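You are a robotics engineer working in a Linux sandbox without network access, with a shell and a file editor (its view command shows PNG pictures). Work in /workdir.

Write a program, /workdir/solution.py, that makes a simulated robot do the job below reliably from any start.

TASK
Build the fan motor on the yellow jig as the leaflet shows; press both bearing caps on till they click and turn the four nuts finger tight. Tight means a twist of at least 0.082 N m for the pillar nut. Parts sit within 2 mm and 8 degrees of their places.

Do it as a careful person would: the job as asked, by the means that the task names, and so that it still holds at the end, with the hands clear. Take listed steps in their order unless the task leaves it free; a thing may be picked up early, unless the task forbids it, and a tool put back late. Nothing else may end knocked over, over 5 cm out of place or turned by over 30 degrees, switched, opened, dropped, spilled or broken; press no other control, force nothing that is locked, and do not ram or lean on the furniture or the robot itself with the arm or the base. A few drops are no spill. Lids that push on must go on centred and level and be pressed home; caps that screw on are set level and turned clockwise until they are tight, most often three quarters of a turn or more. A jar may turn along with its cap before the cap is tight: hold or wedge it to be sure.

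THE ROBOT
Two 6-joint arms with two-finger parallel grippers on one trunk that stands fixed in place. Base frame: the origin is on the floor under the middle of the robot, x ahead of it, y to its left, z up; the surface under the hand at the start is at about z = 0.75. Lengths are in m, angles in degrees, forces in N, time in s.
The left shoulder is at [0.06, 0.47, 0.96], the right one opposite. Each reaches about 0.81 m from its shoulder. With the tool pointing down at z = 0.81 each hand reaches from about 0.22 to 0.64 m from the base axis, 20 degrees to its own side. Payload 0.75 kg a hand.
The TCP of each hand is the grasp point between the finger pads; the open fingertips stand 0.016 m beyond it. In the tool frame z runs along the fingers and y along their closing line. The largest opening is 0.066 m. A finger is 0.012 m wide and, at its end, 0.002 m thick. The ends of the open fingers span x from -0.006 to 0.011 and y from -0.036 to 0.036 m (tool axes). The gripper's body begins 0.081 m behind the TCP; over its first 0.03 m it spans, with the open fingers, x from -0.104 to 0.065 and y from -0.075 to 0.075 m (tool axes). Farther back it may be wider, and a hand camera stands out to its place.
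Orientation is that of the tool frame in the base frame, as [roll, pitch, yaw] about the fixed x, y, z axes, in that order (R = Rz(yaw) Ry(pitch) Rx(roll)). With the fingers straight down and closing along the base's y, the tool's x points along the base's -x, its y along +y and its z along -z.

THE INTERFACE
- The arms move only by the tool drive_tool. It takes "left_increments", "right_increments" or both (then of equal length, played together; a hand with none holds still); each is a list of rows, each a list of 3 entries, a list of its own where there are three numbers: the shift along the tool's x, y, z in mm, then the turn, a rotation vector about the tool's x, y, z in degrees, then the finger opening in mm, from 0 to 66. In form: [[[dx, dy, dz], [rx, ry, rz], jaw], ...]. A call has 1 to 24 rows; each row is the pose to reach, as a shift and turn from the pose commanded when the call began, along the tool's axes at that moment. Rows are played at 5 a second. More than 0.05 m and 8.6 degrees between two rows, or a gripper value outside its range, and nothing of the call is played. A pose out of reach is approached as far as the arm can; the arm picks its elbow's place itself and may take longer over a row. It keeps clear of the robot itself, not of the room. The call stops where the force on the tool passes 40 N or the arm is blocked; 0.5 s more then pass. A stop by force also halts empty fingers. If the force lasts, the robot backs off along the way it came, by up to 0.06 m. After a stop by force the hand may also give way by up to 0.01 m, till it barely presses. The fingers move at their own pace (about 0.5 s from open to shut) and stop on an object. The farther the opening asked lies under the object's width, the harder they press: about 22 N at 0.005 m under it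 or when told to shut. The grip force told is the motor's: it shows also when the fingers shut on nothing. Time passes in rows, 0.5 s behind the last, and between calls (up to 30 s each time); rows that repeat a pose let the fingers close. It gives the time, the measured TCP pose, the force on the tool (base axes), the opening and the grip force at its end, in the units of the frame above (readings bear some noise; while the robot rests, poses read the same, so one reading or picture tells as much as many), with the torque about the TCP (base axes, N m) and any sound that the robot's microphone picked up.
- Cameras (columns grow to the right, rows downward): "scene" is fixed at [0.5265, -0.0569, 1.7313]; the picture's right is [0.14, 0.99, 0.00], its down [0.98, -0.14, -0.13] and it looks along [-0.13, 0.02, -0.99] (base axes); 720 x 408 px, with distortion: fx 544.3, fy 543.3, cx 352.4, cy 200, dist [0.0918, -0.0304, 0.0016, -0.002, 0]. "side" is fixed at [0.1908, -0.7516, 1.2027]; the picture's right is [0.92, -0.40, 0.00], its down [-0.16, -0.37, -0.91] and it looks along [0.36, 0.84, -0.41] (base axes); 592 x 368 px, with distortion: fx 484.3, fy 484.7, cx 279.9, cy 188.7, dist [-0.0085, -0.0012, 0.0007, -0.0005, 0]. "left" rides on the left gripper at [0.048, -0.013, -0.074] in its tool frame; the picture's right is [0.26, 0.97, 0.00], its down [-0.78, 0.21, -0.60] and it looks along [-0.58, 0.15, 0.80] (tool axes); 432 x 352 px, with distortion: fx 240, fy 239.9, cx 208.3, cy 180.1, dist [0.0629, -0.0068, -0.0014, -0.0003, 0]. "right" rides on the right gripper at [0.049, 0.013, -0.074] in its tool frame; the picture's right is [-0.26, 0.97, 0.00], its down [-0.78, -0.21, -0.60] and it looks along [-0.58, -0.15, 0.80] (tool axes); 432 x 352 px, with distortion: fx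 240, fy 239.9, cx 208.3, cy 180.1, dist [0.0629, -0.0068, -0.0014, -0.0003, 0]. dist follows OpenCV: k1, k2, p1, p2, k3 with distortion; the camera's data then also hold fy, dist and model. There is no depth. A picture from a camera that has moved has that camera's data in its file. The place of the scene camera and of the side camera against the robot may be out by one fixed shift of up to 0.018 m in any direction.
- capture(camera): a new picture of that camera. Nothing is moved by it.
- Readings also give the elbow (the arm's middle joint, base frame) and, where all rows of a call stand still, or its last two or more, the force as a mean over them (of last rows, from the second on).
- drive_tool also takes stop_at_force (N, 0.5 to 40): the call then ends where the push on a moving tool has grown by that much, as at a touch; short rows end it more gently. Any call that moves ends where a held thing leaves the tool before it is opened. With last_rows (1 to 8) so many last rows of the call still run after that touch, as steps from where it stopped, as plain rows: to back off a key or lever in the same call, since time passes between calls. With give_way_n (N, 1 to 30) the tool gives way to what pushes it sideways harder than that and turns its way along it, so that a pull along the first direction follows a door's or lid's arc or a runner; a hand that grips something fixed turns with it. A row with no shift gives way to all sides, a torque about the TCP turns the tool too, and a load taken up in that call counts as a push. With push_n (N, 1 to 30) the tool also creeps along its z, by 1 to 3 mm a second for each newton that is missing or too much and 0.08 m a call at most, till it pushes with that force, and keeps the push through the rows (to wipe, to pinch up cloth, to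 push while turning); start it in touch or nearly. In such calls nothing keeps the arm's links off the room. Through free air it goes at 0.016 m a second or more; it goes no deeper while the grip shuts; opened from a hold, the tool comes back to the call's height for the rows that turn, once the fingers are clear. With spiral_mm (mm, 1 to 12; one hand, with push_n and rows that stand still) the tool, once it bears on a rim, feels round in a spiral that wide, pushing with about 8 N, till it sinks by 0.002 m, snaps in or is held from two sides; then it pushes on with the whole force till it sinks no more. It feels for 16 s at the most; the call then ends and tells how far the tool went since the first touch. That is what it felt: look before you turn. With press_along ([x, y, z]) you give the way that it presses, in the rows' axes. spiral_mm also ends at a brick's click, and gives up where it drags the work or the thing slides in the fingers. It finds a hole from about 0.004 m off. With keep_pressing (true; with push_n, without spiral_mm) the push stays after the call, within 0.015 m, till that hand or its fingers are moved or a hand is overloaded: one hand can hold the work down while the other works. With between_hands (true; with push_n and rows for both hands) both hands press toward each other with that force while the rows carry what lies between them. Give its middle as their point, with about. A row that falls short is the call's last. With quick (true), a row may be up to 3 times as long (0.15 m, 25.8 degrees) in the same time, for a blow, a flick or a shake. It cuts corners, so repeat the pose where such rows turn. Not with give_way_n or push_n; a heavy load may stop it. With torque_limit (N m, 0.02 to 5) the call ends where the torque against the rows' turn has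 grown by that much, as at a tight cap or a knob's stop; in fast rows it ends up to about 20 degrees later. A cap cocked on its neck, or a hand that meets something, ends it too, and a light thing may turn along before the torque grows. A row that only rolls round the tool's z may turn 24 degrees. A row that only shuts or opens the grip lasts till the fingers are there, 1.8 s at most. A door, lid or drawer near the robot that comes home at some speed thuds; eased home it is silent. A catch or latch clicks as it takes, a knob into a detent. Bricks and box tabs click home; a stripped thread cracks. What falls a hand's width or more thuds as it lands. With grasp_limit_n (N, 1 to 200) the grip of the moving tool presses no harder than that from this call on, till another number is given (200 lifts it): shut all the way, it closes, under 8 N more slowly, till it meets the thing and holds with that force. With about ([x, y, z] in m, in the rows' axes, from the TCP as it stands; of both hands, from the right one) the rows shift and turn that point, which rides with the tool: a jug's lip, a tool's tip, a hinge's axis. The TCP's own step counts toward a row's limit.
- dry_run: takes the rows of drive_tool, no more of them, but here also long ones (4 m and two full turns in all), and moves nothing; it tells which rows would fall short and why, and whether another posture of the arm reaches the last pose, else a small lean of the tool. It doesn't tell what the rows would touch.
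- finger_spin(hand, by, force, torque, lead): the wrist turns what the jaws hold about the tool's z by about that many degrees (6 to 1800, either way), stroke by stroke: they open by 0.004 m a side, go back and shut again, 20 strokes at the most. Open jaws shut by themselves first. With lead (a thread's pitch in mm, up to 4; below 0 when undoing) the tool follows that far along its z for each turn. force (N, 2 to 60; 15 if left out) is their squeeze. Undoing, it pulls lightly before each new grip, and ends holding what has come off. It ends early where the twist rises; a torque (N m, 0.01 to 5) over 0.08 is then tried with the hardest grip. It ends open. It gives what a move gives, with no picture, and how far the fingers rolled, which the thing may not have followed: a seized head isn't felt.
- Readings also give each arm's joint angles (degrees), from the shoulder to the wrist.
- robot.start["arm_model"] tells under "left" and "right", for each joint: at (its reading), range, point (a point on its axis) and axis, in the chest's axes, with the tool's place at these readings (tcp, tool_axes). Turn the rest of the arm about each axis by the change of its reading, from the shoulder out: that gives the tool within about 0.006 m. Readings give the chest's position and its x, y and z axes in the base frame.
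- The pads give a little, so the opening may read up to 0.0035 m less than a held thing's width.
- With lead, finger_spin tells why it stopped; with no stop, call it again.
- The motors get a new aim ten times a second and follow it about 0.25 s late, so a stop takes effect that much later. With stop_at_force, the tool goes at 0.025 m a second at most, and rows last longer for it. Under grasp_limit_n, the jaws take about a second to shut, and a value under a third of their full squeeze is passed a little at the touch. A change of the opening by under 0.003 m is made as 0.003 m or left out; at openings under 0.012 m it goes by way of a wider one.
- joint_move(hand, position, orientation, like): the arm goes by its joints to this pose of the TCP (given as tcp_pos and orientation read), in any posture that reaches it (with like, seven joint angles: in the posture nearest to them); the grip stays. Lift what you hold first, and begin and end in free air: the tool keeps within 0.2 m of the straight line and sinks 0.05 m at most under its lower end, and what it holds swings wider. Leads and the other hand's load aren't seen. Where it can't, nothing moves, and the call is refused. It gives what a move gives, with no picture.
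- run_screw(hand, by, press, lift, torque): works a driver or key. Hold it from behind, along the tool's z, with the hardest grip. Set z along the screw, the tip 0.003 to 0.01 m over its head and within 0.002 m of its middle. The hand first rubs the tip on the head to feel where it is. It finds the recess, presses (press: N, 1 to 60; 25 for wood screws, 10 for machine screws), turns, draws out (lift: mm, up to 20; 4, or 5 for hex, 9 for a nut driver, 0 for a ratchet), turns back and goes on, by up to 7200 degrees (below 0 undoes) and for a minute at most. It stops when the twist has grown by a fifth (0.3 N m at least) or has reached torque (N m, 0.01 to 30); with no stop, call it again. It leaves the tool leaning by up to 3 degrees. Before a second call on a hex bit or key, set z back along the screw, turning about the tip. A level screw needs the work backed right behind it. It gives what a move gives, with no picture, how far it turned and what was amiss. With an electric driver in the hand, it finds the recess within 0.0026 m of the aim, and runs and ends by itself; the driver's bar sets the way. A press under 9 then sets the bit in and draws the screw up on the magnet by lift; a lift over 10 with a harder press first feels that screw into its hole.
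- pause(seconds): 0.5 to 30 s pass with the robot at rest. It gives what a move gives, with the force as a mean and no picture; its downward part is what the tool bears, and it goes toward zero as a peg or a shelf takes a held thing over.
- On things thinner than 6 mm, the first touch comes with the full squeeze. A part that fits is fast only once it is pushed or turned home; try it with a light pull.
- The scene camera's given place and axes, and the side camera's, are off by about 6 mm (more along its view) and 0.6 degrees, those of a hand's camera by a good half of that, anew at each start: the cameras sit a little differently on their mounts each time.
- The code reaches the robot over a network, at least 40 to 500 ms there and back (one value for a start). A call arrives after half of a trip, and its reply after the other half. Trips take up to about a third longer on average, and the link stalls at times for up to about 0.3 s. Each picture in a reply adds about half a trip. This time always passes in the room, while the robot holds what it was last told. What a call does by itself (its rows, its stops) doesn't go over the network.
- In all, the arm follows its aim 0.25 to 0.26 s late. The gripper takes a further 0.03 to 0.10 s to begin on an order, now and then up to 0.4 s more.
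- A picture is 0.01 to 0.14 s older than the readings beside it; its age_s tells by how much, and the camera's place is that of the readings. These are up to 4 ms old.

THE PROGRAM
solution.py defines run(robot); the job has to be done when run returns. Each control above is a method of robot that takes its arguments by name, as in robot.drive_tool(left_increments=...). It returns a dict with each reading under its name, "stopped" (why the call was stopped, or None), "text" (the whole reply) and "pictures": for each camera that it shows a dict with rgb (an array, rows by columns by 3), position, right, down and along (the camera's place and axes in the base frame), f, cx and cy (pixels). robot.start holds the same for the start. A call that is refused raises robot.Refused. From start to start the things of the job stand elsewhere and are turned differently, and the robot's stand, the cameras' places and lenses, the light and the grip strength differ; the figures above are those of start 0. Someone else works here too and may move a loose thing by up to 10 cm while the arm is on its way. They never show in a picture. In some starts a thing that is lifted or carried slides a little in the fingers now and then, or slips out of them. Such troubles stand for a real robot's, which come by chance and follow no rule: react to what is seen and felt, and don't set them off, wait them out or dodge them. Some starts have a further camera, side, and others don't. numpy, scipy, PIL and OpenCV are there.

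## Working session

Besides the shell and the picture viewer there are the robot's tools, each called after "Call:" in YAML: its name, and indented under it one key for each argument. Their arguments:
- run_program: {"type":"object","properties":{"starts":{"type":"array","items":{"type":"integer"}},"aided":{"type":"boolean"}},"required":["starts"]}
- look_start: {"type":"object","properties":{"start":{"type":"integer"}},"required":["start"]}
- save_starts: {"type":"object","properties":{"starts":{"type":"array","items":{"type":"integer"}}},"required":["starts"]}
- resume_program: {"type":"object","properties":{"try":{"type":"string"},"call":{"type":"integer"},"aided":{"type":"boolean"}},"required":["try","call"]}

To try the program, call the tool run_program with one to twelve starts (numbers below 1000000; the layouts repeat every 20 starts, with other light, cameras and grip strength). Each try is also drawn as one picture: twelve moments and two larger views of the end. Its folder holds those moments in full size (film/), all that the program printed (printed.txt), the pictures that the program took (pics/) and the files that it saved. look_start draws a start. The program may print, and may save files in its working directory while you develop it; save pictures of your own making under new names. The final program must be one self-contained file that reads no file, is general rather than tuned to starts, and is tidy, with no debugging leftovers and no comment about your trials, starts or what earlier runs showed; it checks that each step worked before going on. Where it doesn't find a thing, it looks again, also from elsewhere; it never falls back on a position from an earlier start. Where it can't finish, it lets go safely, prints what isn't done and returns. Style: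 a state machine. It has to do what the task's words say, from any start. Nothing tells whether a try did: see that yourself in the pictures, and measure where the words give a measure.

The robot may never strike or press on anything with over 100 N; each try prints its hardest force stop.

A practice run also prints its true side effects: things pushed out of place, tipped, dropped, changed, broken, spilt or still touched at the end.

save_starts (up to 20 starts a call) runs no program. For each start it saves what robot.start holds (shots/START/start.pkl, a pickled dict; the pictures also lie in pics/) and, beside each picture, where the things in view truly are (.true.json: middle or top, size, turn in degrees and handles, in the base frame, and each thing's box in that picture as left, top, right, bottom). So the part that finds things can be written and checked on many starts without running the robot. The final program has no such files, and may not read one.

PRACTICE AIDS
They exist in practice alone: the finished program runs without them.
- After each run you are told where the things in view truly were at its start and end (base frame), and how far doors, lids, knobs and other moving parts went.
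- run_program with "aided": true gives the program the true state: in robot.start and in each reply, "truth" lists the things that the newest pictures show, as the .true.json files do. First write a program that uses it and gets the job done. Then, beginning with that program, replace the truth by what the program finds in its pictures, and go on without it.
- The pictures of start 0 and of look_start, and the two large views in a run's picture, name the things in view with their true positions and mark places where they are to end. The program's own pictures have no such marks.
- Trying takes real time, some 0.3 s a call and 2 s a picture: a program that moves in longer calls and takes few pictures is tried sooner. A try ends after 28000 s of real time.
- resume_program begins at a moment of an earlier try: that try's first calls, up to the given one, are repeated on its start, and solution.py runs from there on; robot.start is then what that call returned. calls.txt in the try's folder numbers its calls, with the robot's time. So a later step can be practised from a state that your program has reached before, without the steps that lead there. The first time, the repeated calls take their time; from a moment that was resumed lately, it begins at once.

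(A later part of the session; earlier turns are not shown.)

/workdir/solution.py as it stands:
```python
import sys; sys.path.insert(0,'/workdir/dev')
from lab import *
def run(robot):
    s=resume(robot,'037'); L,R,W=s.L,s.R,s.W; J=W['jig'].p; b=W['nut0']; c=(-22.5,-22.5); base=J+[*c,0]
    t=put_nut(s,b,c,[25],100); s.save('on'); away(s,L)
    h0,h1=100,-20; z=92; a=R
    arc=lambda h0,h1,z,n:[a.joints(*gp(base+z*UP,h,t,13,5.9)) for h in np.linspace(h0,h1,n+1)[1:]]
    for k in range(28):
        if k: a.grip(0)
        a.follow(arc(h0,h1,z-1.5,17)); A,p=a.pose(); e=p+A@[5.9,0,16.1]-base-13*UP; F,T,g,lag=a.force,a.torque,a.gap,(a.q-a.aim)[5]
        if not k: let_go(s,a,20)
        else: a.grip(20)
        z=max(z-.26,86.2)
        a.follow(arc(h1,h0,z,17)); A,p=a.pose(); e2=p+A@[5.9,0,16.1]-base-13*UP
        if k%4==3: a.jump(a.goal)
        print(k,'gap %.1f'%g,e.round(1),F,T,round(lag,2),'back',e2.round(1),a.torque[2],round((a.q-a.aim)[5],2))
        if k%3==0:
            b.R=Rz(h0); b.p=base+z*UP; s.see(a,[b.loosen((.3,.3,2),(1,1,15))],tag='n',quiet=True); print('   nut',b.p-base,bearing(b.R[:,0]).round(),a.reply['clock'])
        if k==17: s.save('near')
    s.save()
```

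View /workdir/v/a.png

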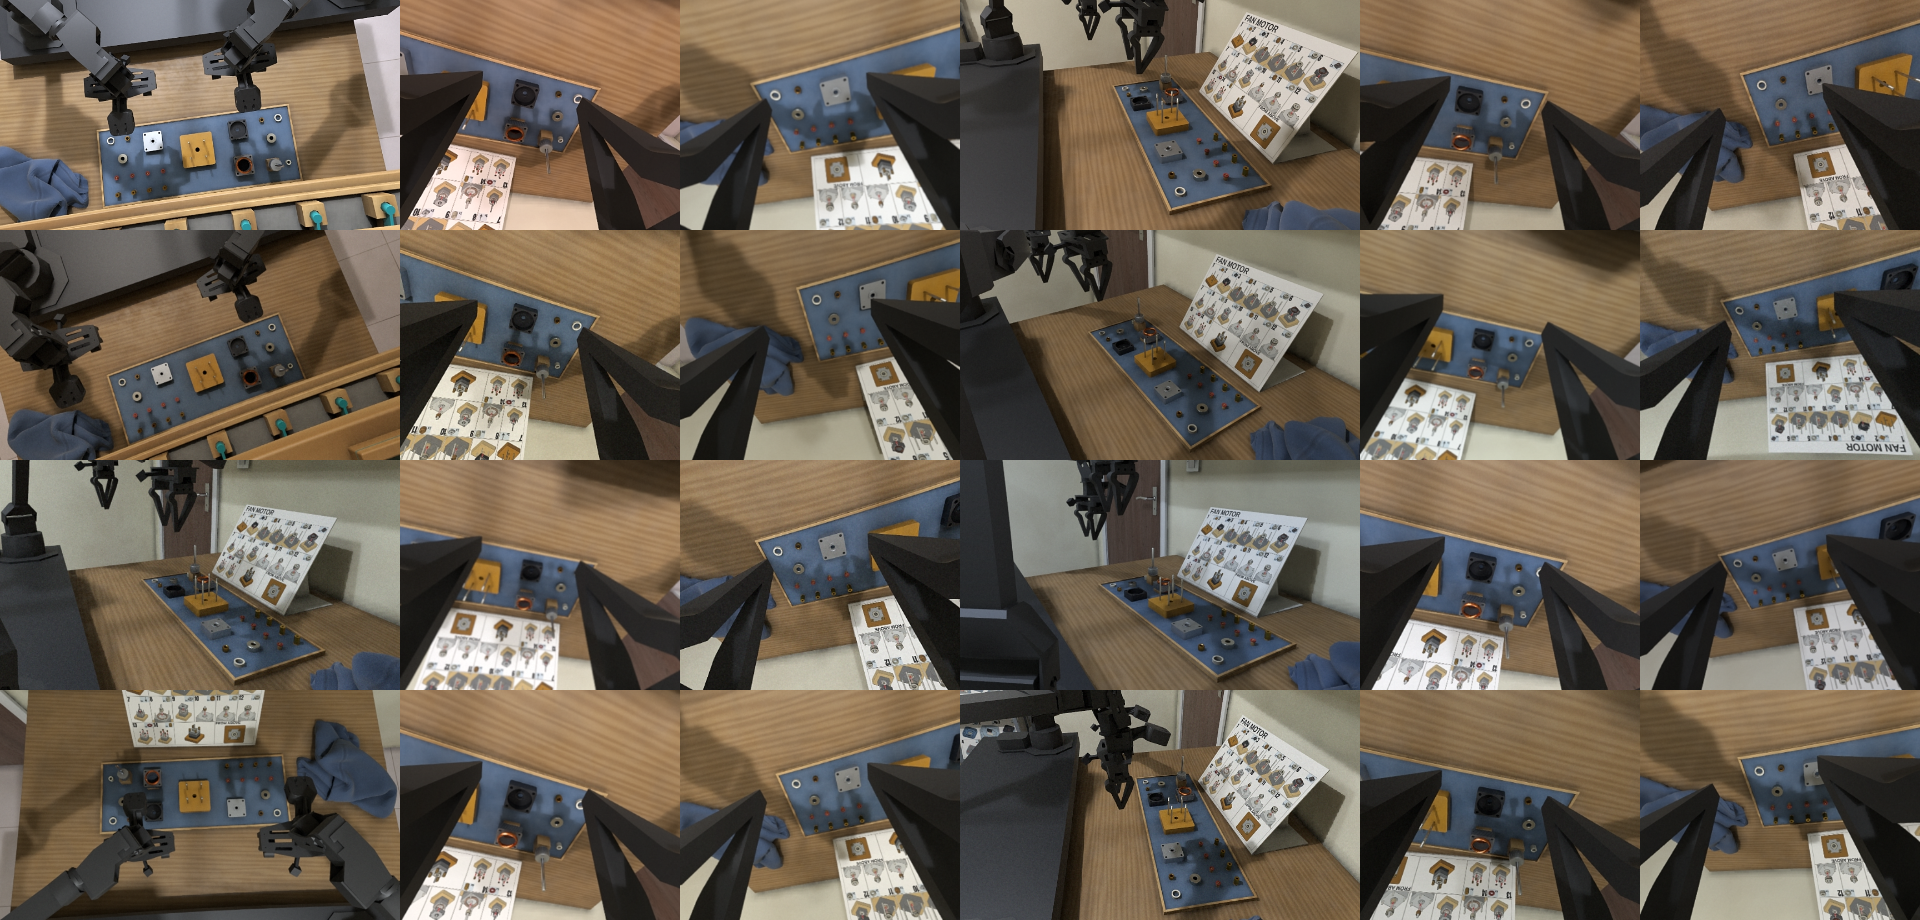

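```bash
cd /workdir; ls; wc -l src/*.py dev/*.py; cat build.py
```

```text
build.py
dev
mont.py
pics
runs
shots
solution.py
src
start0
v
    53 src/a_geo.py
   391 src/b_vis.py
   266 src/c_arm.py
    38 src/d_parts.py
    38 src/e_plan.py
    55 dev/arm.py
    18 dev/c1.py
    14 dev/c2.py
    39 dev/cal.py
   794 dev/core.py
    36 dev/dbg.py
    16 dev/f1.py
    41 dev/f2.py
     7 dev/f3.py
    14 dev/f4.py
    34 dev/f5.py
    62 dev/g1.py
    18 dev/g2.py
    17 dev/g3.py
    22 dev/g4.py
    30 dev/g5.py
    13 dev/h1.py
    14 dev/h2.py
    28 dev/hand.py
    13 dev/k1.py
    15 dev/k2.py
    22 dev/k3.py
     6 dev/k4.py
    11 dev/k5.py
     8 dev/k6.py
     7 dev/k7.py
    15 dev/k8.py
    35 dev/kin.py
   230 dev/lab.py
    22 dev/m1.py
     5 dev/m2.py
    15 dev/m3.py
    28 dev/m4.py
    29 dev/tri.py
   416 dev/vis.py
  2935 total
import glob,sys
src='\n\n'.join(open(f).read().strip('\n')+'\n' for f in sorted(glob.glob('/workdir/src/*.py')))
open('/workdir/dev/core.py','w').write(src)
if len(sys.argv)>1: open('/workdir/solution.py','w').write(src)
```

```bash
cd /workdir; cat src/a_geo.py src/b_vis.py
```

```text
from itertools import product

import cv2
import numpy as np
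from scipy.spatial import ConvexHull, cKDTree
from scipy.spatial.transform import Rotation as Rot

UP = np.array([0., 0., 1.])


def unit(v):
    return v / np.maximum(np.linalg.norm(v, axis=-1, keepdims=True), 1e-12)


def rv(v):
    """The rotation matrix of a rotation vector in degrees."""
    return cv2.Rodrigues(np.radians(np.asarray(v, float)))[0]


def to_rv(R):
    return Rot.from_matrix(R).as_rotvec(degrees=True)


def Ry(a):
    c, s = np.cos(np.radians(a)), np.sin(np.radians(a))
    return np.array([[c, 0, s], [0, 1, 0], [-s, 0, c]])


def Rz(a):
    c, s = np.cos(np.radians(a)), np.sin(np.radians(a))
    return np.array([[c, -s, 0], [s, c, 0], [0, 0, 1]])


def wrap(a, period=360):
    return (a + period / 2) % period - period / 2


def bearing(v):
    return np.degrees(np.arctan2(v[1], v[0]))


def slant(R):
    """How many degrees a frame's z leans from the vertical."""
    return np.degrees(np.arccos(np.clip(R[2, 2], -1, 1)))


def attitude(heading, tilt):
    """The tool's axes with its closing line level and its fingers pointing down and, by tilt, along heading."""
    return Rz(heading) @ Ry(180 - tilt)


def corners(k):
    return [(k, k), (-k, k), (-k, -k), (k, -k)]
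class Frame:
    """A rigid frame (mm). It may ride on a parent; with a prior, a fit may move it."""

    def __init__(self, R=None, p=(0, 0, 0), parent=None):
        self.R = np.eye(3) if R is None else np.array(R, float)
        self.p = np.array(p, float)
        self.parent = parent
        self.prior = None
        self.cov = None

    def world(self):
        if self.parent is None:
            return self.R, self.p
        R, p = self.parent.world()
        return R @ self.R, R @ self.p + p

    def chain(self):
        return [self] + (self.parent.chain() if self.parent else [])

    def loosen(self, shift, turn, lever=(0, 0, 0)):
        """Let a fit move the frame: spreads in mm and degrees, along the parent's axes, about a point."""
        sigma = np.r_[np.broadcast_to(shift, 3), np.radians(np.broadcast_to(turn, 3))]
        A = np.eye(6)
        A[:3, 3:] = np.cross(lever, np.eye(3)).T
        return self.believe(A @ np.diag(np.maximum(sigma, 1e-5) ** 2) @ A.T)

    def believe(self, cov):
        self.prior = (self.R.copy(), self.p.copy(), np.linalg.inv(cov))
        return self

    def fix(self):
        self.prior = None
        return self

    def nudge(self, d):
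        self.p = self.p + d[:3]
        self.R = Rot.from_rotvec(d[3:]).as_matrix() @ self.R

    def offset(self):
        R, p, _ = self.prior
        return np.r_[self.p - p, Rot.from_matrix(self.R @ R.T).as_rotvec()]

    def move_to(self, parent):
        R, p = self.world()
        A, b = parent.world() if parent else (np.eye(3), np.zeros(3))
        self.R, self.p, self.parent = A.T @ R, A.T @ (p - b), parent
        return self


class Shape:
    """What a camera can see of a solid: its rims, the outlines of its round walls, and what it hides."""

    def __init__(self, step=1.5):
        self.step = step
        self.points, self.tangents = np.zeros((0, 3)), np.zeros((0, 3))
        self.walls, self.slabs = np.zeros((0, 5)), np.zeros((0, 7))
        self.hulls = []

    def _count(self, length):
        return max(2, int(round(length / self.step)))

    def line(self, a, b, n=None):
        a, b = np.array(a, float), np.array(b, float)
        n = n or self._count(np.linalg.norm(b - a))
        t = (np.arange(n)[:, None] + .5) / n
        self.points = np.r_[self.points, a + t * (b - a)]
        self.tangents = np.r_[self.tangents, np.tile((b - a) / n, (n, 1))]
        return self

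    def ring(self, r, z, at=(0, 0), arc=(0, 360)):
        span = np.radians(arc[1] - arc[0])
        n = self._count(r * span)
        a = np.radians(arc[0]) + span * (np.arange(n) + .5) / n
        c, s = np.cos(a), np.sin(a)
        self.points = np.r_[self.points, np.c_[at[0] + r * c, at[1] + r * s, z + 0 * a]]
        self.tangents = np.r_[self.tangents, np.c_[-s, c, 0 * a] * r * span / n]
        return self

    def square(self, half, corner, z):
        k = half - corner
        for turn in (0, 90, 180, 270):
            A = Rz(turn)
            self.line(A @ [half, -k, z], A @ [half, k, z])
            if corner > 1:
                self.ring(corner, z, (A @ [k, k, 0])[:2], (turn, turn + 90))
        return self

    def wall(self, r, z0, z1, at=(0, 0)):
        n = self._count(z1 - z0)
        z = z0 + (z1 - z0) * (np.arange(n) + .5) / n
        self.walls = np.r_[self.walls, [[at[0], at[1], h, r, (z1 - z0) / n] for h in z]]
        return self

    def slab(self, half, z0, z1, corner=None, hole=0., at=(0, 0)):
        self.slabs = np.r_[self.slabs, [[at[0], at[1], half, half if corner is None else corner, hole, z0, z1]]]
        return self

    def tube(self, r, z0, z1, hole=0., at=(0, 0)):
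        self.ring(r, z0, at).ring(r, z1, at).wall(r, z0, z1, at).slab(r, z0, z1, hole=hole, at=at)
        return self.ring(hole, z1, at) if hole else self

    def block(self, half, corner, z0, z1, hole=0., foot=True):
        self.square(half, corner, z1).slab(half, z0, z1, corner, hole)
        if foot:
            self.square(half, corner, z0)
        for at in corners(half - corner):
            self.wall(corner, z0, z1, at)
        return self

    def hull(self, points):
        self.hulls.append(np.unique(ConvexHull(points).equations.round(6), axis=0))
        return self

    def edges(self, eye):
        """Edge points and tangents, with the walls' outlines as seen from the eye."""
        w = self.walls
        if not len(w):
            return self.points, self.tangents
        d = eye[:2] - w[:, :2]
        a = np.arctan2(d[:, 1], d[:, 0])
        b = np.arccos(np.minimum(w[:, 3] / np.maximum(np.hypot(*d.T), 1e-6), 1))
        a, w = np.r_[a + b, a - b], np.r_[w, w]
        P = w[:, :3] + w[:, 3:4] * np.c_[np.cos(a), np.sin(a), 0 * a]
        return np.r_[self.points, P], np.r_[self.tangents, w[:, 4:5] * UP]

    def hides(self, P, eye):
        """Which of these points the solid hides from the eye."""
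        D = eye - P
        D[np.abs(D) < 1e-6] = 1e-6
        hidden = np.zeros(len(P), bool)
        if len(self.slabs):
            s = self.slabs[:, None, :]
            ta, tb = (s[..., 5] + .15 - P[:, 2]) / D[:, 2], (s[..., 6] - .15 - P[:, 2]) / D[:, 2]
            ox, oy = P[:, 0] - s[..., 0], P[:, 1] - s[..., 1]
            dd = D[:, 0] ** 2 + D[:, 1] ** 2
            mid = -(ox * D[:, 0] + oy * D[:, 1]) / dd
            outer = (s[..., 2] - s[..., 3]) * 1.4143 + s[..., 3]
            chord = np.sqrt(np.maximum(mid ** 2 + (outer ** 2 - ox ** 2 - oy ** 2) / dd, 0))
            t0 = np.maximum(np.maximum(np.minimum(ta, tb), mid - chord), 0)
            t1 = np.minimum(np.minimum(np.maximum(ta, tb), mid + chord), 1)
            k, i = np.nonzero(t1 > t0)
            t = t0[k, i, None] + (t1 - t0)[k, i, None] * np.linspace(0, 1, 11)
            x, y = ox[k, i, None] + t * D[i, :1], oy[k, i, None] + t * D[i, 1:2]
            half, corner, hole = self.slabs[k, 2:5].T[..., None]
            qx, qy = np.abs(x) - half + corner, np.abs(y) - half + corner
            depth = corner - np.hypot(np.maximum(qx, 0), np.maximum(qy, 0)) - np.minimum(np.maximum(qx, qy), 0)
            hidden[i[((depth > .12) & ((np.hypot(x, y) > hole + .12) | (hole == 0))).any(1)]] = True
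        for planes in self.hulls:
            out, rate = P @ planes[:, :3].T + planes[:, 3], D @ planes[:, :3].T
            t = -out / np.where(np.abs(rate) < 1e-9, 1e-9, rate)
            hidden |= np.where(rate < 0, t, 0).max(1, initial=0) < np.where(rate >= 0, t, 1).min(1, initial=1)
        return hidden

    def distance(self, P):
        """How far each of these points lies outside the solid's slabs."""
        s = self.slabs[:, None, :]
        x, y = P[:, 0] - s[..., 0], P[:, 1] - s[..., 1]
        qx, qy = np.abs(x) - s[..., 2] + s[..., 3], np.abs(y) - s[..., 2] + s[..., 3]
        out = np.hypot(np.maximum(qx, 0), np.maximum(qy, 0)) + np.minimum(np.maximum(qx, qy), 0) - s[..., 3]
        out = np.maximum(out, np.where(s[..., 4] > 0, s[..., 4] - np.hypot(x, y), -99))
        over = np.maximum(s[..., 5] - P[:, 2], P[:, 2] - s[..., 6])
        return (np.hypot(np.maximum(out, 0), np.maximum(over, 0)) + np.minimum(np.maximum(out, over), 0)).min(0, initial=99)


class Body(Frame):
    def __init__(self, shape, R=None, p=(0, 0, 0), parent=None, name=''):
        super().__init__(R, p, parent)
        self.shape, self.name = shape, name


class View:
    """A picture, its lens and the frame of its camera."""

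    def __init__(self, pic, frame, screens=()):
        self.rgb = pic['rgb']
        self.frame, self.screens = frame, list(screens)
        self.focal = np.array([pic['f'], pic.get('fy', pic['f'])])
        self.centre = np.array([pic['cx'], pic['cy']])
        self.dist = np.array(pic.get('dist', np.zeros(5)), float)
        self.size = np.array(self.rgb.shape[1::-1])
        img = cv2.GaussianBlur(self.rgb.astype(np.float32), (0, 0), .6)
        self.img = img
        level = cv2.GaussianBlur(img.mean(2), (0, 0), 2.)[..., None] + 25
        slopes = []
        for dx, dy in ((1, 0), (0, 1)):
            g = cv2.Scharr(img, cv2.CV_32F, dx, dy) / 32
            shade = (g * img).sum(2, keepdims=True) / ((img * img).sum(2, keepdims=True) + 1) * img
            slopes.append((shade + 2.5 * (g - shade)) / level)
        self.gx, self.gy = slopes

    def local(self, X):
        R, p = self.frame.world()
        return (X - p) @ R

    def pixels(self, C):
        xy = C[..., :2] / np.maximum(C[..., 2:], 1e-3)
        xy = np.clip(xy, -2, 2)
        x, y = xy[..., 0], xy[..., 1]
        k1, k2, p1, p2, k3 = self.dist
        r2 = x * x + y * y
        rr = np.minimum(r2, 1.6)
        k = 1 + rr * (k1 + rr * (k2 + rr * k3))
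        return np.stack([x * k + 2 * p1 * x * y + p2 * (r2 + 2 * x * x),
                         y * k + p1 * (r2 + 2 * y * y) + 2 * p2 * x * y], -1) * self.focal + self.centre

    def project(self, X):
        return self.pixels(self.local(np.asarray(X, float)))

    def inside(self, uv, margin=2):
        return ((uv > margin) & (uv < self.size - 1 - margin)).all(-1)

    def rays(self, uv):
        K = np.array([[self.focal[0], 0, self.centre[0]], [0, self.focal[1], self.centre[1]], [0, 0, 1]])
        xy = cv2.undistortPoints(np.asarray(uv, float).reshape(-1, 1, 2), K, self.dist)[:, 0]
        return unit(np.c_[xy, np.ones(len(xy))] @ self.frame.world()[0].T)

    @staticmethod
    def sample(img, uv):
        flat = np.ascontiguousarray(uv, np.float32).reshape(-1, uv.shape[-2] if uv.ndim > 2 else 1, 2)
        out = [cv2.remap(img, flat[k:k + 30000], None, cv2.INTER_LINEAR) for k in range(0, len(flat), 30000)]
        return np.concatenate(out).reshape(uv.shape[:-1] + img.shape[2:])

    def strength(self, uv, n):
        """How clear an edge with normal n is at these pixels."""
        gx, gy = self.sample(self.gx, uv), self.sample(self.gy, uv)
        nx, ny = n[..., :1].astype(np.float32), n[..., 1:].astype(np.float32)
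        across, along = gx * nx + gy * ny, gy * nx - gx * ny
        return np.sqrt((across * across).sum(-1)) - .8 * np.sqrt((along * along).sum(-1))

    def clear(self, X, bodies):
        """Which of these points nothing hides."""
        eye = self.frame.world()[1]
        seen = np.ones(len(X), bool)
        for b in list(bodies) + [s for s in self.screens if s not in bodies]:
            R, p = b.world()
            if seen.any():
                seen[seen] = ~b.shape.hides((X[seen] - p) @ R, (eye - p) @ R)
        return seen


class Edges:
    """The edge points of some bodies that a view shows, and where the picture has them."""

    def __init__(self, view, bodies, others=()):
        self.view, self.bodies = view, bodies
        eye = view.frame.world()[1]
        P, X, T, who = [], [], [], []
        for k, b in enumerate(bodies):
            R, p = b.world()
            a, t = b.shape.edges((eye - p) @ R)
            P.append(a), X.append(a @ R.T + p), T.append(t @ R.T), who.append(np.full(len(a), k))
        P, X, T, who = map(np.concatenate, (P, X, T, who))
        C = view.local(X)
        uv = view.pixels(C)
        keep = (C[:, 2] > 15) & view.inside(uv, 3)
        keep[keep] = view.clear(X[keep], list(bodies) + [b for b in others if b not in bodies])
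        self.index = np.nonzero(keep)[0]
        self.P, self.who, self.uv = P[keep], who[keep], uv[keep]
        t = view.project(X[keep] + T[keep] * .5) - view.project(X[keep] - T[keep] * .5)
        self.share = np.minimum(np.linalg.norm(t, axis=1) / 3, 1.3)
        self.normal = unit(t) @ [[0, 1], [-1, 0]]
        self.target, self.weight = self.uv, np.zeros(len(self.uv))

    def seek(self, span):
        """Look along each normal, up to span pixels, for the edge."""
        if not len(self.uv):
            return self
        s = np.arange(-np.ceil(span) - .5, np.ceil(span) + 1, .5)
        at = self.uv[:, None] + s[:, None] * self.normal[:, None]
        m = self.view.strength(at, self.normal[:, None])
        a, b, c = m[:, :-2], m[:, 1:-1], m[:, 2:]
        clarity = np.maximum(b, 0) ** 2 / (b * b + .05 ** 2)
        score = np.where((b >= a) & (b > c), clarity * np.sqrt(np.abs(b)) * np.exp(-(s[1:-1] / span) ** 2 * 1.5), 0)
        k, i = score.argmax(1), np.arange(len(m))
        fine = .25 * (a[i, k] - c[i, k]) / np.minimum(a[i, k] - 2 * b[i, k] + c[i, k], -1e-9)
        self.target = self.uv + (s[1:-1][k] + np.clip(fine, -.3, .3))[:, None] * self.normal
        self.weight = np.where(score[i, k] > 0, clarity[i, k], 0) * self.share
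        return self

    def points(self):
        X = np.empty_like(self.P)
        for k, b in enumerate(self.bodies):
            R, p = b.world()
            X[self.who == k] = self.P[self.who == k] @ R.T + p
        return X

    def misses(self, X=None):
        return ((self.view.project(self.points() if X is None else X) - self.target) * self.normal).sum(1)

    def signs(self, frame):
        """1 where a frame carries the edge point, -1 where it carries the camera, 0 where both or neither."""
        return np.array([frame in b.chain() for b in self.bodies], float)[self.who] - (frame in self.view.frame.chain())

    def rows(self, free):
        """The misses in pixels and their slopes against the free frames."""
        X = self.points()
        C = self.view.local(X)
        n = self.normal * self.view.focal / C[:, 2:]
        g = np.c_[n, -(n * C[:, :2]).sum(1) / C[:, 2]] @ self.view.frame.world()[0].T
        J = np.zeros((len(X), 6 * len(free)))
        for j, f in enumerate(free):
            sign = self.signs(f)
            i = np.nonzero(sign)[0]
            A = f.parent.world()[0] if f.parent else np.eye(3)
            J[i, 6 * j:6 * j + 6] = sign[i, None] * np.c_[g[i] @ A, np.cross(X[i] - f.world()[1], g[i]) @ A]
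        return self.misses(X), J

    def agreement(self, body=None, within=.9):
        """The share of the expected edges that the picture shows, and their length in pixels."""
        i = np.ones(len(self.who), bool) if body is None else self.who == self.bodies.index(body)
        total = self.share[i].sum()
        return (self.weight * (np.abs(self.misses()) < within))[i].sum() / max(total, 1e-6), 3 * total


def fit(sightings, free, others=(), spans=(5, 3, 2, 1.5)):
    """Move the free frames till the bodies' edges lie on those in the pictures. sightings: (view, bodies)."""
    for span in spans:
        found = [Edges(view, bodies, others).seek(span) for view, bodies in sightings]
        for scale in (span * .6, span * .4, span * .3):
            H, g = np.zeros((6 * len(free),) * 2), np.zeros(6 * len(free))
            for e in found:
                r, J = e.rows(free)
                w = e.weight / (1 + (r / scale) ** 2) ** 2 / max(scale, .8) ** 2
                H += J.T @ (J * w[:, None])
                g += J.T @ (w * r)
            for j, f in enumerate(free):
                k = slice(6 * j, 6 * j + 6)
                H[k, k] += f.prior[2]
                g[k] += f.prior[2] @ f.offset()
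            cov = np.linalg.inv(H)
            step = -cov @ g
            for j, f in enumerate(free):
                k = slice(6 * j, 6 * j + 6)
                f.nudge(step[k])
                f.cov = cov[k, k]
    return found


BINS = 8


def nearest_edges(view):
    """For each direction of an edge's normal and each pixel: the nearest pixel with such an edge."""
    if not hasattr(view, 'nearest'):
        xx, yy, xy = (view.gx ** 2).sum(2), (view.gy ** 2).sum(2), (view.gx * view.gy).sum(2)
        angle = .5 * np.arctan2(2 * xy, xx - yy)
        size = np.sqrt(np.hypot(xx - yy, 2 * xy)) * 4000
        ridge = cv2.Canny((size * np.cos(angle)).astype(np.int16), (size * np.sin(angle)).astype(np.int16),
                          110, 200, L2gradient=True) > 0
        view.nearest = np.zeros((BINS, *angle.shape, 2), np.int16)
        for k in range(BINS):
            on = ridge & (np.abs(np.cos(angle - k * np.pi / BINS)) > np.cos(.85 * np.pi / BINS))
            on[0, 0] = True
            label = cv2.distanceTransformWithLabels((~on).astype(np.uint8), cv2.DIST_L2, 3,
                                                    labelType=cv2.DIST_LABEL_PIXEL)[1]
            view.nearest[k] = np.argwhere(on)[:, ::-1][label - 1]
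    return view.nearest


def search(sightings, frame, others=(), tries=200, spread=1.):
    """Try many poses of a frame within its prior, draw each toward the pictures' edges and keep the best."""
    sets = []
    for view, bodies in sightings:
        e = Edges(view, bodies, others)
        sign = e.signs(frame)
        share = e.share * (sign != 0)
        if share.sum() > 3:
            i = np.unique(np.searchsorted(np.cumsum(share), np.linspace(.001, .999, 320) * share.sum()))
            bins = np.round(np.arctan2(*e.normal[i].T[::-1]) / np.pi * BINS).astype(int) % BINS
            sets.append((view, e.points()[i], sign[i[0]], e.rows([frame])[1][i], e.normal[i], bins, share.sum() / len(i)))
    info, now, origin = frame.prior[2], frame.offset(), frame.world()[1]
    axes = frame.parent.world()[0] if frame.parent else np.eye(3)
    D = np.random.default_rng(0).standard_normal((tries, 6)) @ np.linalg.cholesky(np.linalg.inv(info)).T * spread - now
    D[0] = 0
    for scale in (14, 10, 7, 5, 4, 4, 3, 2.5, 2, 1.5, 1.5) if sets else ():
        H, g = np.tile(info, (len(D), 1, 1)), (D + now) @ info
        score = -.5 * (g * (D + now)).sum(1)
        shift, turn = D[:, None, :3] @ axes.T, Rot.from_rotvec(D[:, 3:] @ axes.T).as_matrix()
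        for view, X, sign, J, normal, bins, share in sets:
            moved = (X - origin) @ turn.transpose(0, 2, 1) + shift if sign > 0 else (X - origin - shift) @ turn
            at = view.project(moved + origin)
            x, y = np.moveaxis(np.clip(np.round(at), 0, view.size - 1).astype(int), 2, 0)
            miss = at - nearest_edges(view)[bins, y, x]
            near = share / (1 + (miss ** 2).sum(2) / scale ** 2) ** 2
            H += (near @ (J[:, :, None] * J[:, None]).reshape(-1, 36)).reshape(-1, 6, 6) / scale ** 2
            g += (near * (miss * normal).sum(2)) @ J / scale ** 2
            score += near.sum(1)
        D -= np.linalg.solve(H, g[..., None])[..., 0]
        if scale <= 4:
            D = D[np.argsort(-score)[:len(D) // 2 + 1]]
    frame.nudge(D[0])
```

```bash
cd /workdir; cat src/c_arm.py
```

```text
UPPER_ARM, FOREARM, HAND = np.array([60., 0., 300.]), 300., 199.7
CAMERA_MOUNT = {'left': ([-31.15, -24.0, 72.46], [48.5, -12.9, -72.9]),
                'right': ([-25.68, -33.4, 100.8], [48.5, 12.9, -73.6])}
OPEN = 66.
SAG = np.array([0, .13, .07, .08, .1, 0])
FRICTION, LOAD_FRICTION = np.array([.17, 0, .3, .15, .15, .15]), np.array([0, .095, 0, 0, 0, 0])
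STIFFNESS = np.array([.75, 4.6, 4., 1.36, .65, .18])
NUDGES = np.stack(np.meshgrid(*[np.linspace(-1.5, 1.5, 7)] * 3), -1).reshape(-1, 3)
ERRORS = np.r_[.8, 1, 1, 2.5, 2.5, 2.5, 3, 3, 3, .7, .7, .7, 6, 6, 3, .3, .3, .4, .4, .4, .4, .15, .15, .15]
LOCAL = slice(18, 24)


def finger_edges(side):
    m = np.array([1, side, 1])
    return (Shape().line([10.9, 0, 16.1] * m, [1, 0, 16.1] * m, 14)
            .line([10.9, 1.63, 16.1] * m, [19.5, 23.74, -30] * m, 40)
            .line([1, 0, 16.1] * m, [-19.05, 5.47, -40] * m, 40))


def skin(sections, step):
    """Points on a solid whose cross-sections (z, x0, x1, y0, y1) are rectangles."""
    sections, points = np.array(sections, float), []
    for z in np.linspace(sections[0, 0], sections[-1, 0], int(np.ptp(sections[:, 0]) / step) + 2):
        x0, x1, y0, y1 = (np.interp(z, sections[:, 0], column) for column in sections.T[1:])
        x, y = np.meshgrid(*(np.linspace(a, b, int((b - a) / step) + 2) for a, b in ((x0, x1), (y0, y1))))
        rim = (x == x0) | (x == x1) | (y == y0) | (y == y1) | (z == sections[-1, 0])
        points.append(np.c_[x[rim], y[rim], np.full(rim.sum(), z)])
    return np.concatenate(points)


FINGER = [(-72, -18, 18, 7.5, 25), (-52, -24, 28, 7, 26), (-44, -21.5, 30, 6.7, 26), (-36, -18.5, 27.5, 6, 24.6),
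          (16.1, 1, 10.9, 0, 1.6)]
FINGER_SKIN = skin(FINGER, 2.5)
HAND_SKIN = np.r_[skin([(-115, -28, 28, -76, 76), (-72, -20, 20, -72, 72)], 6),
                  skin([(-98, 20, 68, -28, 28), (-68, 38, 62, -26, 26)], 6),
                  skin([(-150, -105, -28, -28, 28), (-95, -105, -55, -28, 28)], 8),
                  skin([(-240, -35, 35, -35, 35), (-115, -30, 30, -30, 30)], 10)]
PINCH = np.array([5.9, 0, 14.])


def finger_solid(side):
    m = np.array([1, side, 1])
    blade = [[11.5, -.6, 16.7], [.4, -.6, 16.7], [11.5, 2.2, 16.7], [.4, 2.2, 16.7], [22.3, 5.7, -40], [22.3, 28.5, -40],
             [-20.5, 4.9, -40], [-20.5, 27, -40], [-27, 7, -60], [-27, 27, -60], [21, 8, -72], [21, 28, -72]]
    knee = [[x, y, z] for x, z in ((21, -34), (30, -43), (32, -50), (28, -58), (15, -62), (15, -36)) for y in (6, 28)]
    return Shape().hull(blade * m).hull(knee * m)


FINGERS = {side: finger_solid(side) for side in (1, -1)}


def clearance(R, p, gap, bodies):
    """The least distance between a hand at this pose and some bodies."""
    finger = FINGER_SKIN + [0, gap / 2, 0]
    X = np.r_[finger, finger * [1, -1, 1], HAND_SKIN] @ R.T + p
    least = 30.
    for body in bodies:
        A, b = body.world()
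        P = (X - b) @ A
        slabs = body.shape.slabs
        if len(slabs):
            wide = (np.abs(slabs[:, :2]).max(1) + slabs[:, 2]).max() + least
            near = (np.abs(P[:, :2]).max(1) < wide) & (P[:, 2] < slabs[:, 6].max() + least)
            least = body.shape.distance(P[near]).min(initial=least)
    return least


class Arm:
    """One arm: its kinematics, what the camera has shown of their errors, and moves that allow for its friction."""

    def __init__(self, robot, name):
        self.robot, self.name = robot, name
        self.side = 1 if name == 'right' else -1
        self.shoulder = np.array([60., -470. * self.side, 960.])
        self.errors, self.doubt = np.zeros(len(ERRORS)), np.diag(ERRORS ** 2)
        self.errors[6] = -2.3
        self.take(robot.start)
        self.seen_at, self.goal, self.aim = self.q, self.q, None
        self.sense, self.trim, self.way = np.zeros(6), np.zeros((2, 6)), np.zeros(6)
        self.jaw, self.weight = self.gap, 0.
        self.mount = self.find_mount(robot.start['pictures'][name])

    def forward(self, q):
        """The tool's axes and place at these joint angles, and their slopes (mm and degrees per degree)."""
        s = self.side
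        R1 = Rz(s * q[0])
        R3 = R1 @ Ry(q[1] + q[2])
        elbow = self.shoulder + R1 @ Ry(q[1]) @ UPPER_ARM
        wrist = elbow + R3[:, 2] * FOREARM
        R5 = R3 @ Rz(s * q[3]) @ Ry(q[4])
        p = wrist + R5[:, 2] * HAND
        axes = np.array([s * UP, R1[:, 1], R1[:, 1], s * R3[:, 2], R5[:, 1], s * R5[:, 2]])
        levers = p - np.array([self.shoulder, self.shoulder, elbow, wrist, wrist, wrist])
        return R5 @ Rz(s * q[5]), p, np.c_[np.radians(np.cross(axes, levers)), axes].T

    def inverse(self, R, p):
        """The joint angles for a pose; beyond the reach, those of the stretched arm."""
        w = p - R[:, 2] * HAND - self.shoulder
        a, b = np.linalg.norm(UPPER_ARM), FOREARM
        bend = np.arccos(np.clip((w @ w - a * a - b * b) / (2 * a * b), -1, 1))
        crook = np.arctan2(UPPER_ARM[0], UPPER_ARM[2])
        q1 = np.degrees(np.arctan2(np.hypot(*w[:2]), w[2]) - np.arctan2(b * np.sin(bend), a + b * np.cos(bend)) - crook)
        q2 = np.degrees(bend + crook)
        M = (Rz(bearing(w)) @ Ry(q1 + q2)).T @ R
        return np.array([self.side * bearing(w), q1, q2, self.side * bearing(M[:, 2]), slant(M),
                         self.side * bearing([-M[2, 0], M[2, 1]])])

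    def take(self, reply):
        """Note the readings of a reply."""
        n = self.name
        self.read(np.delete(reply[n + '_joint angles'], 2),
                  Rot.from_euler('xyz', reply[n + '_orientation'], degrees=True).as_matrix(),
                  np.array(reply[n + '_tcp_pos']) * 1000)
        self.gap = reply[n + '_finger_gap'] * 1000
        self.force = np.array(reply.get(n + '_mean force', reply[n + '_wrist_force']))
        self.torque = np.array(reply[n + '_wrist_torque'])

    def read(self, q, R, p):
        A, b, J = self.forward(q)
        self.q = q + np.linalg.solve(J.T @ J + np.eye(6), J.T @ np.r_[p - b, to_rv(R @ A.T)])

    def pose(self, q=None, errors=None):
        """Where the tool truly is at these joint readings."""
        e = self.errors if errors is None else errors
        R, p, _ = self.forward((self.q if q is None else q) + e[:6])
        base = rv(e[15:18])
        return (rv(e[21:24]) @ base @ R @ rv(e[9:12]),
                base @ (p + R @ e[6:9] - self.shoulder) + self.shoulder + e[12:15] + e[18:21])

    def joints(self, R, p):
        """The joint readings at which the tool truly has this pose."""
        e = self.errors
        base = rv(e[15:18])
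        A = base.T @ rv(e[21:24]).T @ R @ rv(e[9:12]).T
        return self.inverse(A, base.T @ (p - self.shoulder - e[12:15] - e[18:21]) + self.shoulder - A @ e[6:9]) - e[:6]

    def command(self, q, sense):
        """The command that brings the joints to q against gravity and, in the sense that they move, friction."""
        load = -self.forward(q)[2][2]
        trim = self.trim[0] * (1 - sense) / 2 + self.trim[1] * (1 + sense) / 2
        give = self.weight * np.degrees(load) / 1000 / STIFFNESS
        return q - load * SAG - give + (FRICTION + np.abs(load) * LOAD_FRICTION + .35 * np.abs(give)) * sense - trim

    def head_for(self, q):
        self.sense = np.clip(self.sense + (q - self.goal) / .08, -1, 1)
        self.goal = q
        return self.command(q, self.sense)

    def jump(self, q):
        """A short move through free air by an absolute command, which is more exact than rows are."""
        self.aim = self.head_for(q)
        R, p, _ = self.forward(self.aim)
        self.reply = self.robot.joint_move(hand=self.name, position=list(p / 1000), like=list(np.insert(self.aim, 2, 0)),
                                           orientation=list(Rot.from_matrix(R).as_euler('xyz', degrees=True)))
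        self.take(self.reply)

    def way_down(self, q, height):
        """The joints' travel for sinking by this height, with a slight turn of the tool so that none stands still."""
        ways = np.c_[np.tile(-height * UP, (len(NUDGES), 1)), NUDGES] @ np.linalg.inv(self.forward(q)[2]).T
        lively = np.minimum(np.abs(ways) / [.25, .4, .5, .7, .7, .3], 1).min(1)
        return ways[np.argmax(lively - .15 * np.linalg.norm(NUDGES, axis=1))]

    def settle(self, R, p, across=.5, along=.8, height=8, tries=4):
        """Come down on a pose, again if need be, till the tool is this near to it. Returns the miss."""
        shift = np.zeros(3)
        for k in range(tries):
            q = self.joints(R, p + shift)
            self.way = self.way_down(q, height)
            self.jump(q - self.way)
            self.jump(q)
            miss = self.pose()[1] - p
            if np.hypot(*miss[:2]) < across and abs(miss[2]) < along:
                break
            self.trim[(self.sense > 0) * 1, range(6)] += np.clip(self.q - q, -.5, .5) * .3
            shift -= np.clip(miss, -4, 4) * (.65 if k == 0 else .35)
        self.way = self.way / height
        return miss

    def drive(self, aims, jaws=None, **options):
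        """Play joint commands, one a row. Returns why the arm stopped early, if it did."""
        jaws = np.broadcast_to(self.jaw if jaws is None else jaws, len(aims))
        for k in range(0, len(aims), 24):
            A, b, _ = self.forward(self.aim)
            poses = [self.forward(q)[:2] for q in aims[k:k + 24]]
            rows = [[list(A.T @ (p - b)), list(to_rv(A.T @ R)), float(jaw)] for (R, p), jaw in zip(poses, jaws[k:])]
            self.reply = self.robot.drive_tool(**{self.name + '_increments': rows}, **options)
            self.take(self.reply)
            self.aim, self.jaw = aims[k + len(rows) - 1], rows[-1][2]
            if self.reply['stopped']:
                return self.reply['stopped']

    def follow(self, path, jaws=None, **options):
        """Go through these joint readings, one a row, with each joint's friction taken up ahead of it."""
        aims = [self.head_for(q) for q in path]
        rows, openings, last = [], [], self.aim
        for q, jaw in zip(aims, np.broadcast_to(self.jaw if jaws is None else jaws, len(aims))):
            n = self.rows_between(last, q, 44, 7.5)
            rows += [last + (q - last) * (k + 1) / n for k in range(n)]
            openings += [jaw] * n
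            last = q
        return self.drive(rows, openings, **options)

    def rows_between(self, q0, q1, mm, degrees):
        rates = [self.forward(q)[2] @ (q1 - q0) for q in np.linspace(q0, q1, 1 if np.abs(q1 - q0).max() < 5 else 5)]
        return int(max(max(np.linalg.norm(r[:3]) / mm, np.linalg.norm(r[3:]) / degrees) for r in rates)) + 1

    def line(self, R, p, pace, start=None):
        """Joint readings along a straight way to a pose, at pace mm a row, slowing toward the end."""
        A, b = start or self.pose(self.goal)
        turn = to_rv(R @ A.T)
        n = int(max(np.linalg.norm(p - b) / pace, np.linalg.norm(turn) / min(pace, 6))) + 1
        steps = np.r_[np.ones(n - 1), .6, .3, .1]
        return [self.joints(rv(turn * t) @ A, b + (p - b) * t) for t in np.cumsum(steps) / steps.sum()]

    def go(self, R, p, pace=12, jaw=None):
        return self.follow(self.line(R, p, pace), jaw)

    def swing(self, R, p, jaw=None):
        """Go by the joints to a pose in free air."""
        q = self.joints(R, p)
        n = self.rows_between(self.goal, q, 32, 7)
        steps = np.r_[.5, np.ones(max(n - 1, 0)), .6, .3, .1]
        return self.follow([self.goal + (q - self.goal) * t for t in np.cumsum(steps) / steps.sum()], jaw)

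    def grip(self, jaw, **options):
        return self.drive([self.aim] * 2, jaw, **options)

    def find_mount(self, pic):
        """Where the camera truly sits on the gripper, from the open fingers in its picture."""
        camera = Frame(rv(CAMERA_MOUNT[self.name][0]), CAMERA_MOUNT[self.name][1]).loosen(4, .35)
        sightings = [(View(pic, camera), [Body(finger_edges(s), p=(0, s * self.gap / 2, 0)) for s in (1, -1)])]
        search(sightings, camera)
        self.mount_match = fit(sightings, [camera], spans=(4, 3, 2, 1.5))[0].agreement()[0]
        return camera.fix()

    def look(self, pic=None):
        """A view from the hand's camera; its tool frame is as loose as the arm's errors are unknown."""
        pic = pic or self.robot.capture(camera=self.name)['pictures'][self.name]
        u, _, v = np.linalg.svd(np.c_[pic['right'], pic['down'], pic['along']])
        R = u @ v @ rv(CAMERA_MOUNT[self.name][0]).T
        self.read(self.q, R, np.array(pic['position']) * 1000 - R @ CAMERA_MOUNT[self.name][1])
        tool = Frame()
        view = View(pic, Frame(self.mount.R, self.mount.p, tool),
                    [Body(FINGERS[s], p=(0, s * self.gap / 2, 0), parent=tool) for s in (1, -1)])
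        view.tool, view.arm, view.q = tool, self, self.q
        return self.expect(view)

    def expect(self, view):
        """Set a view's tool frame to what the readings and the known errors make of it."""
        keep = np.ones(len(ERRORS))
        keep[LOCAL] = np.exp(-np.linalg.norm(view.q - self.seen_at) / 60)
        self.errors, self.seen_at = self.errors * keep, view.q
        self.doubt = self.doubt * np.outer(keep, keep) + np.diag((1 - keep ** 2) * ERRORS ** 2)
        R, p = view.tool.R, view.tool.p = self.pose(view.q)
        nudged = [self.pose(view.q, self.errors + d) for d in np.eye(len(ERRORS)) * .01]
        view.slopes = np.array([np.r_[b - p, np.radians(to_rv(A @ R.T))] for A, b in nudged]).T / .01
        noise = np.diag(np.r_[[.2] * 3, np.radians([.08] * 3)] ** 2)
        view.tool.believe(view.slopes @ self.doubt @ view.slopes.T + noise)
        return view

    def learn(self, view):
        """Take over what a fit has made of a view's tool frame."""
        info = view.tool.prior[2]
        gain = self.doubt @ view.slopes.T @ info
        self.errors = self.errors + gain @ view.tool.offset()
        self.doubt = self.doubt - gain @ (np.linalg.inv(info) - view.tool.cov) @ gain.T
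```

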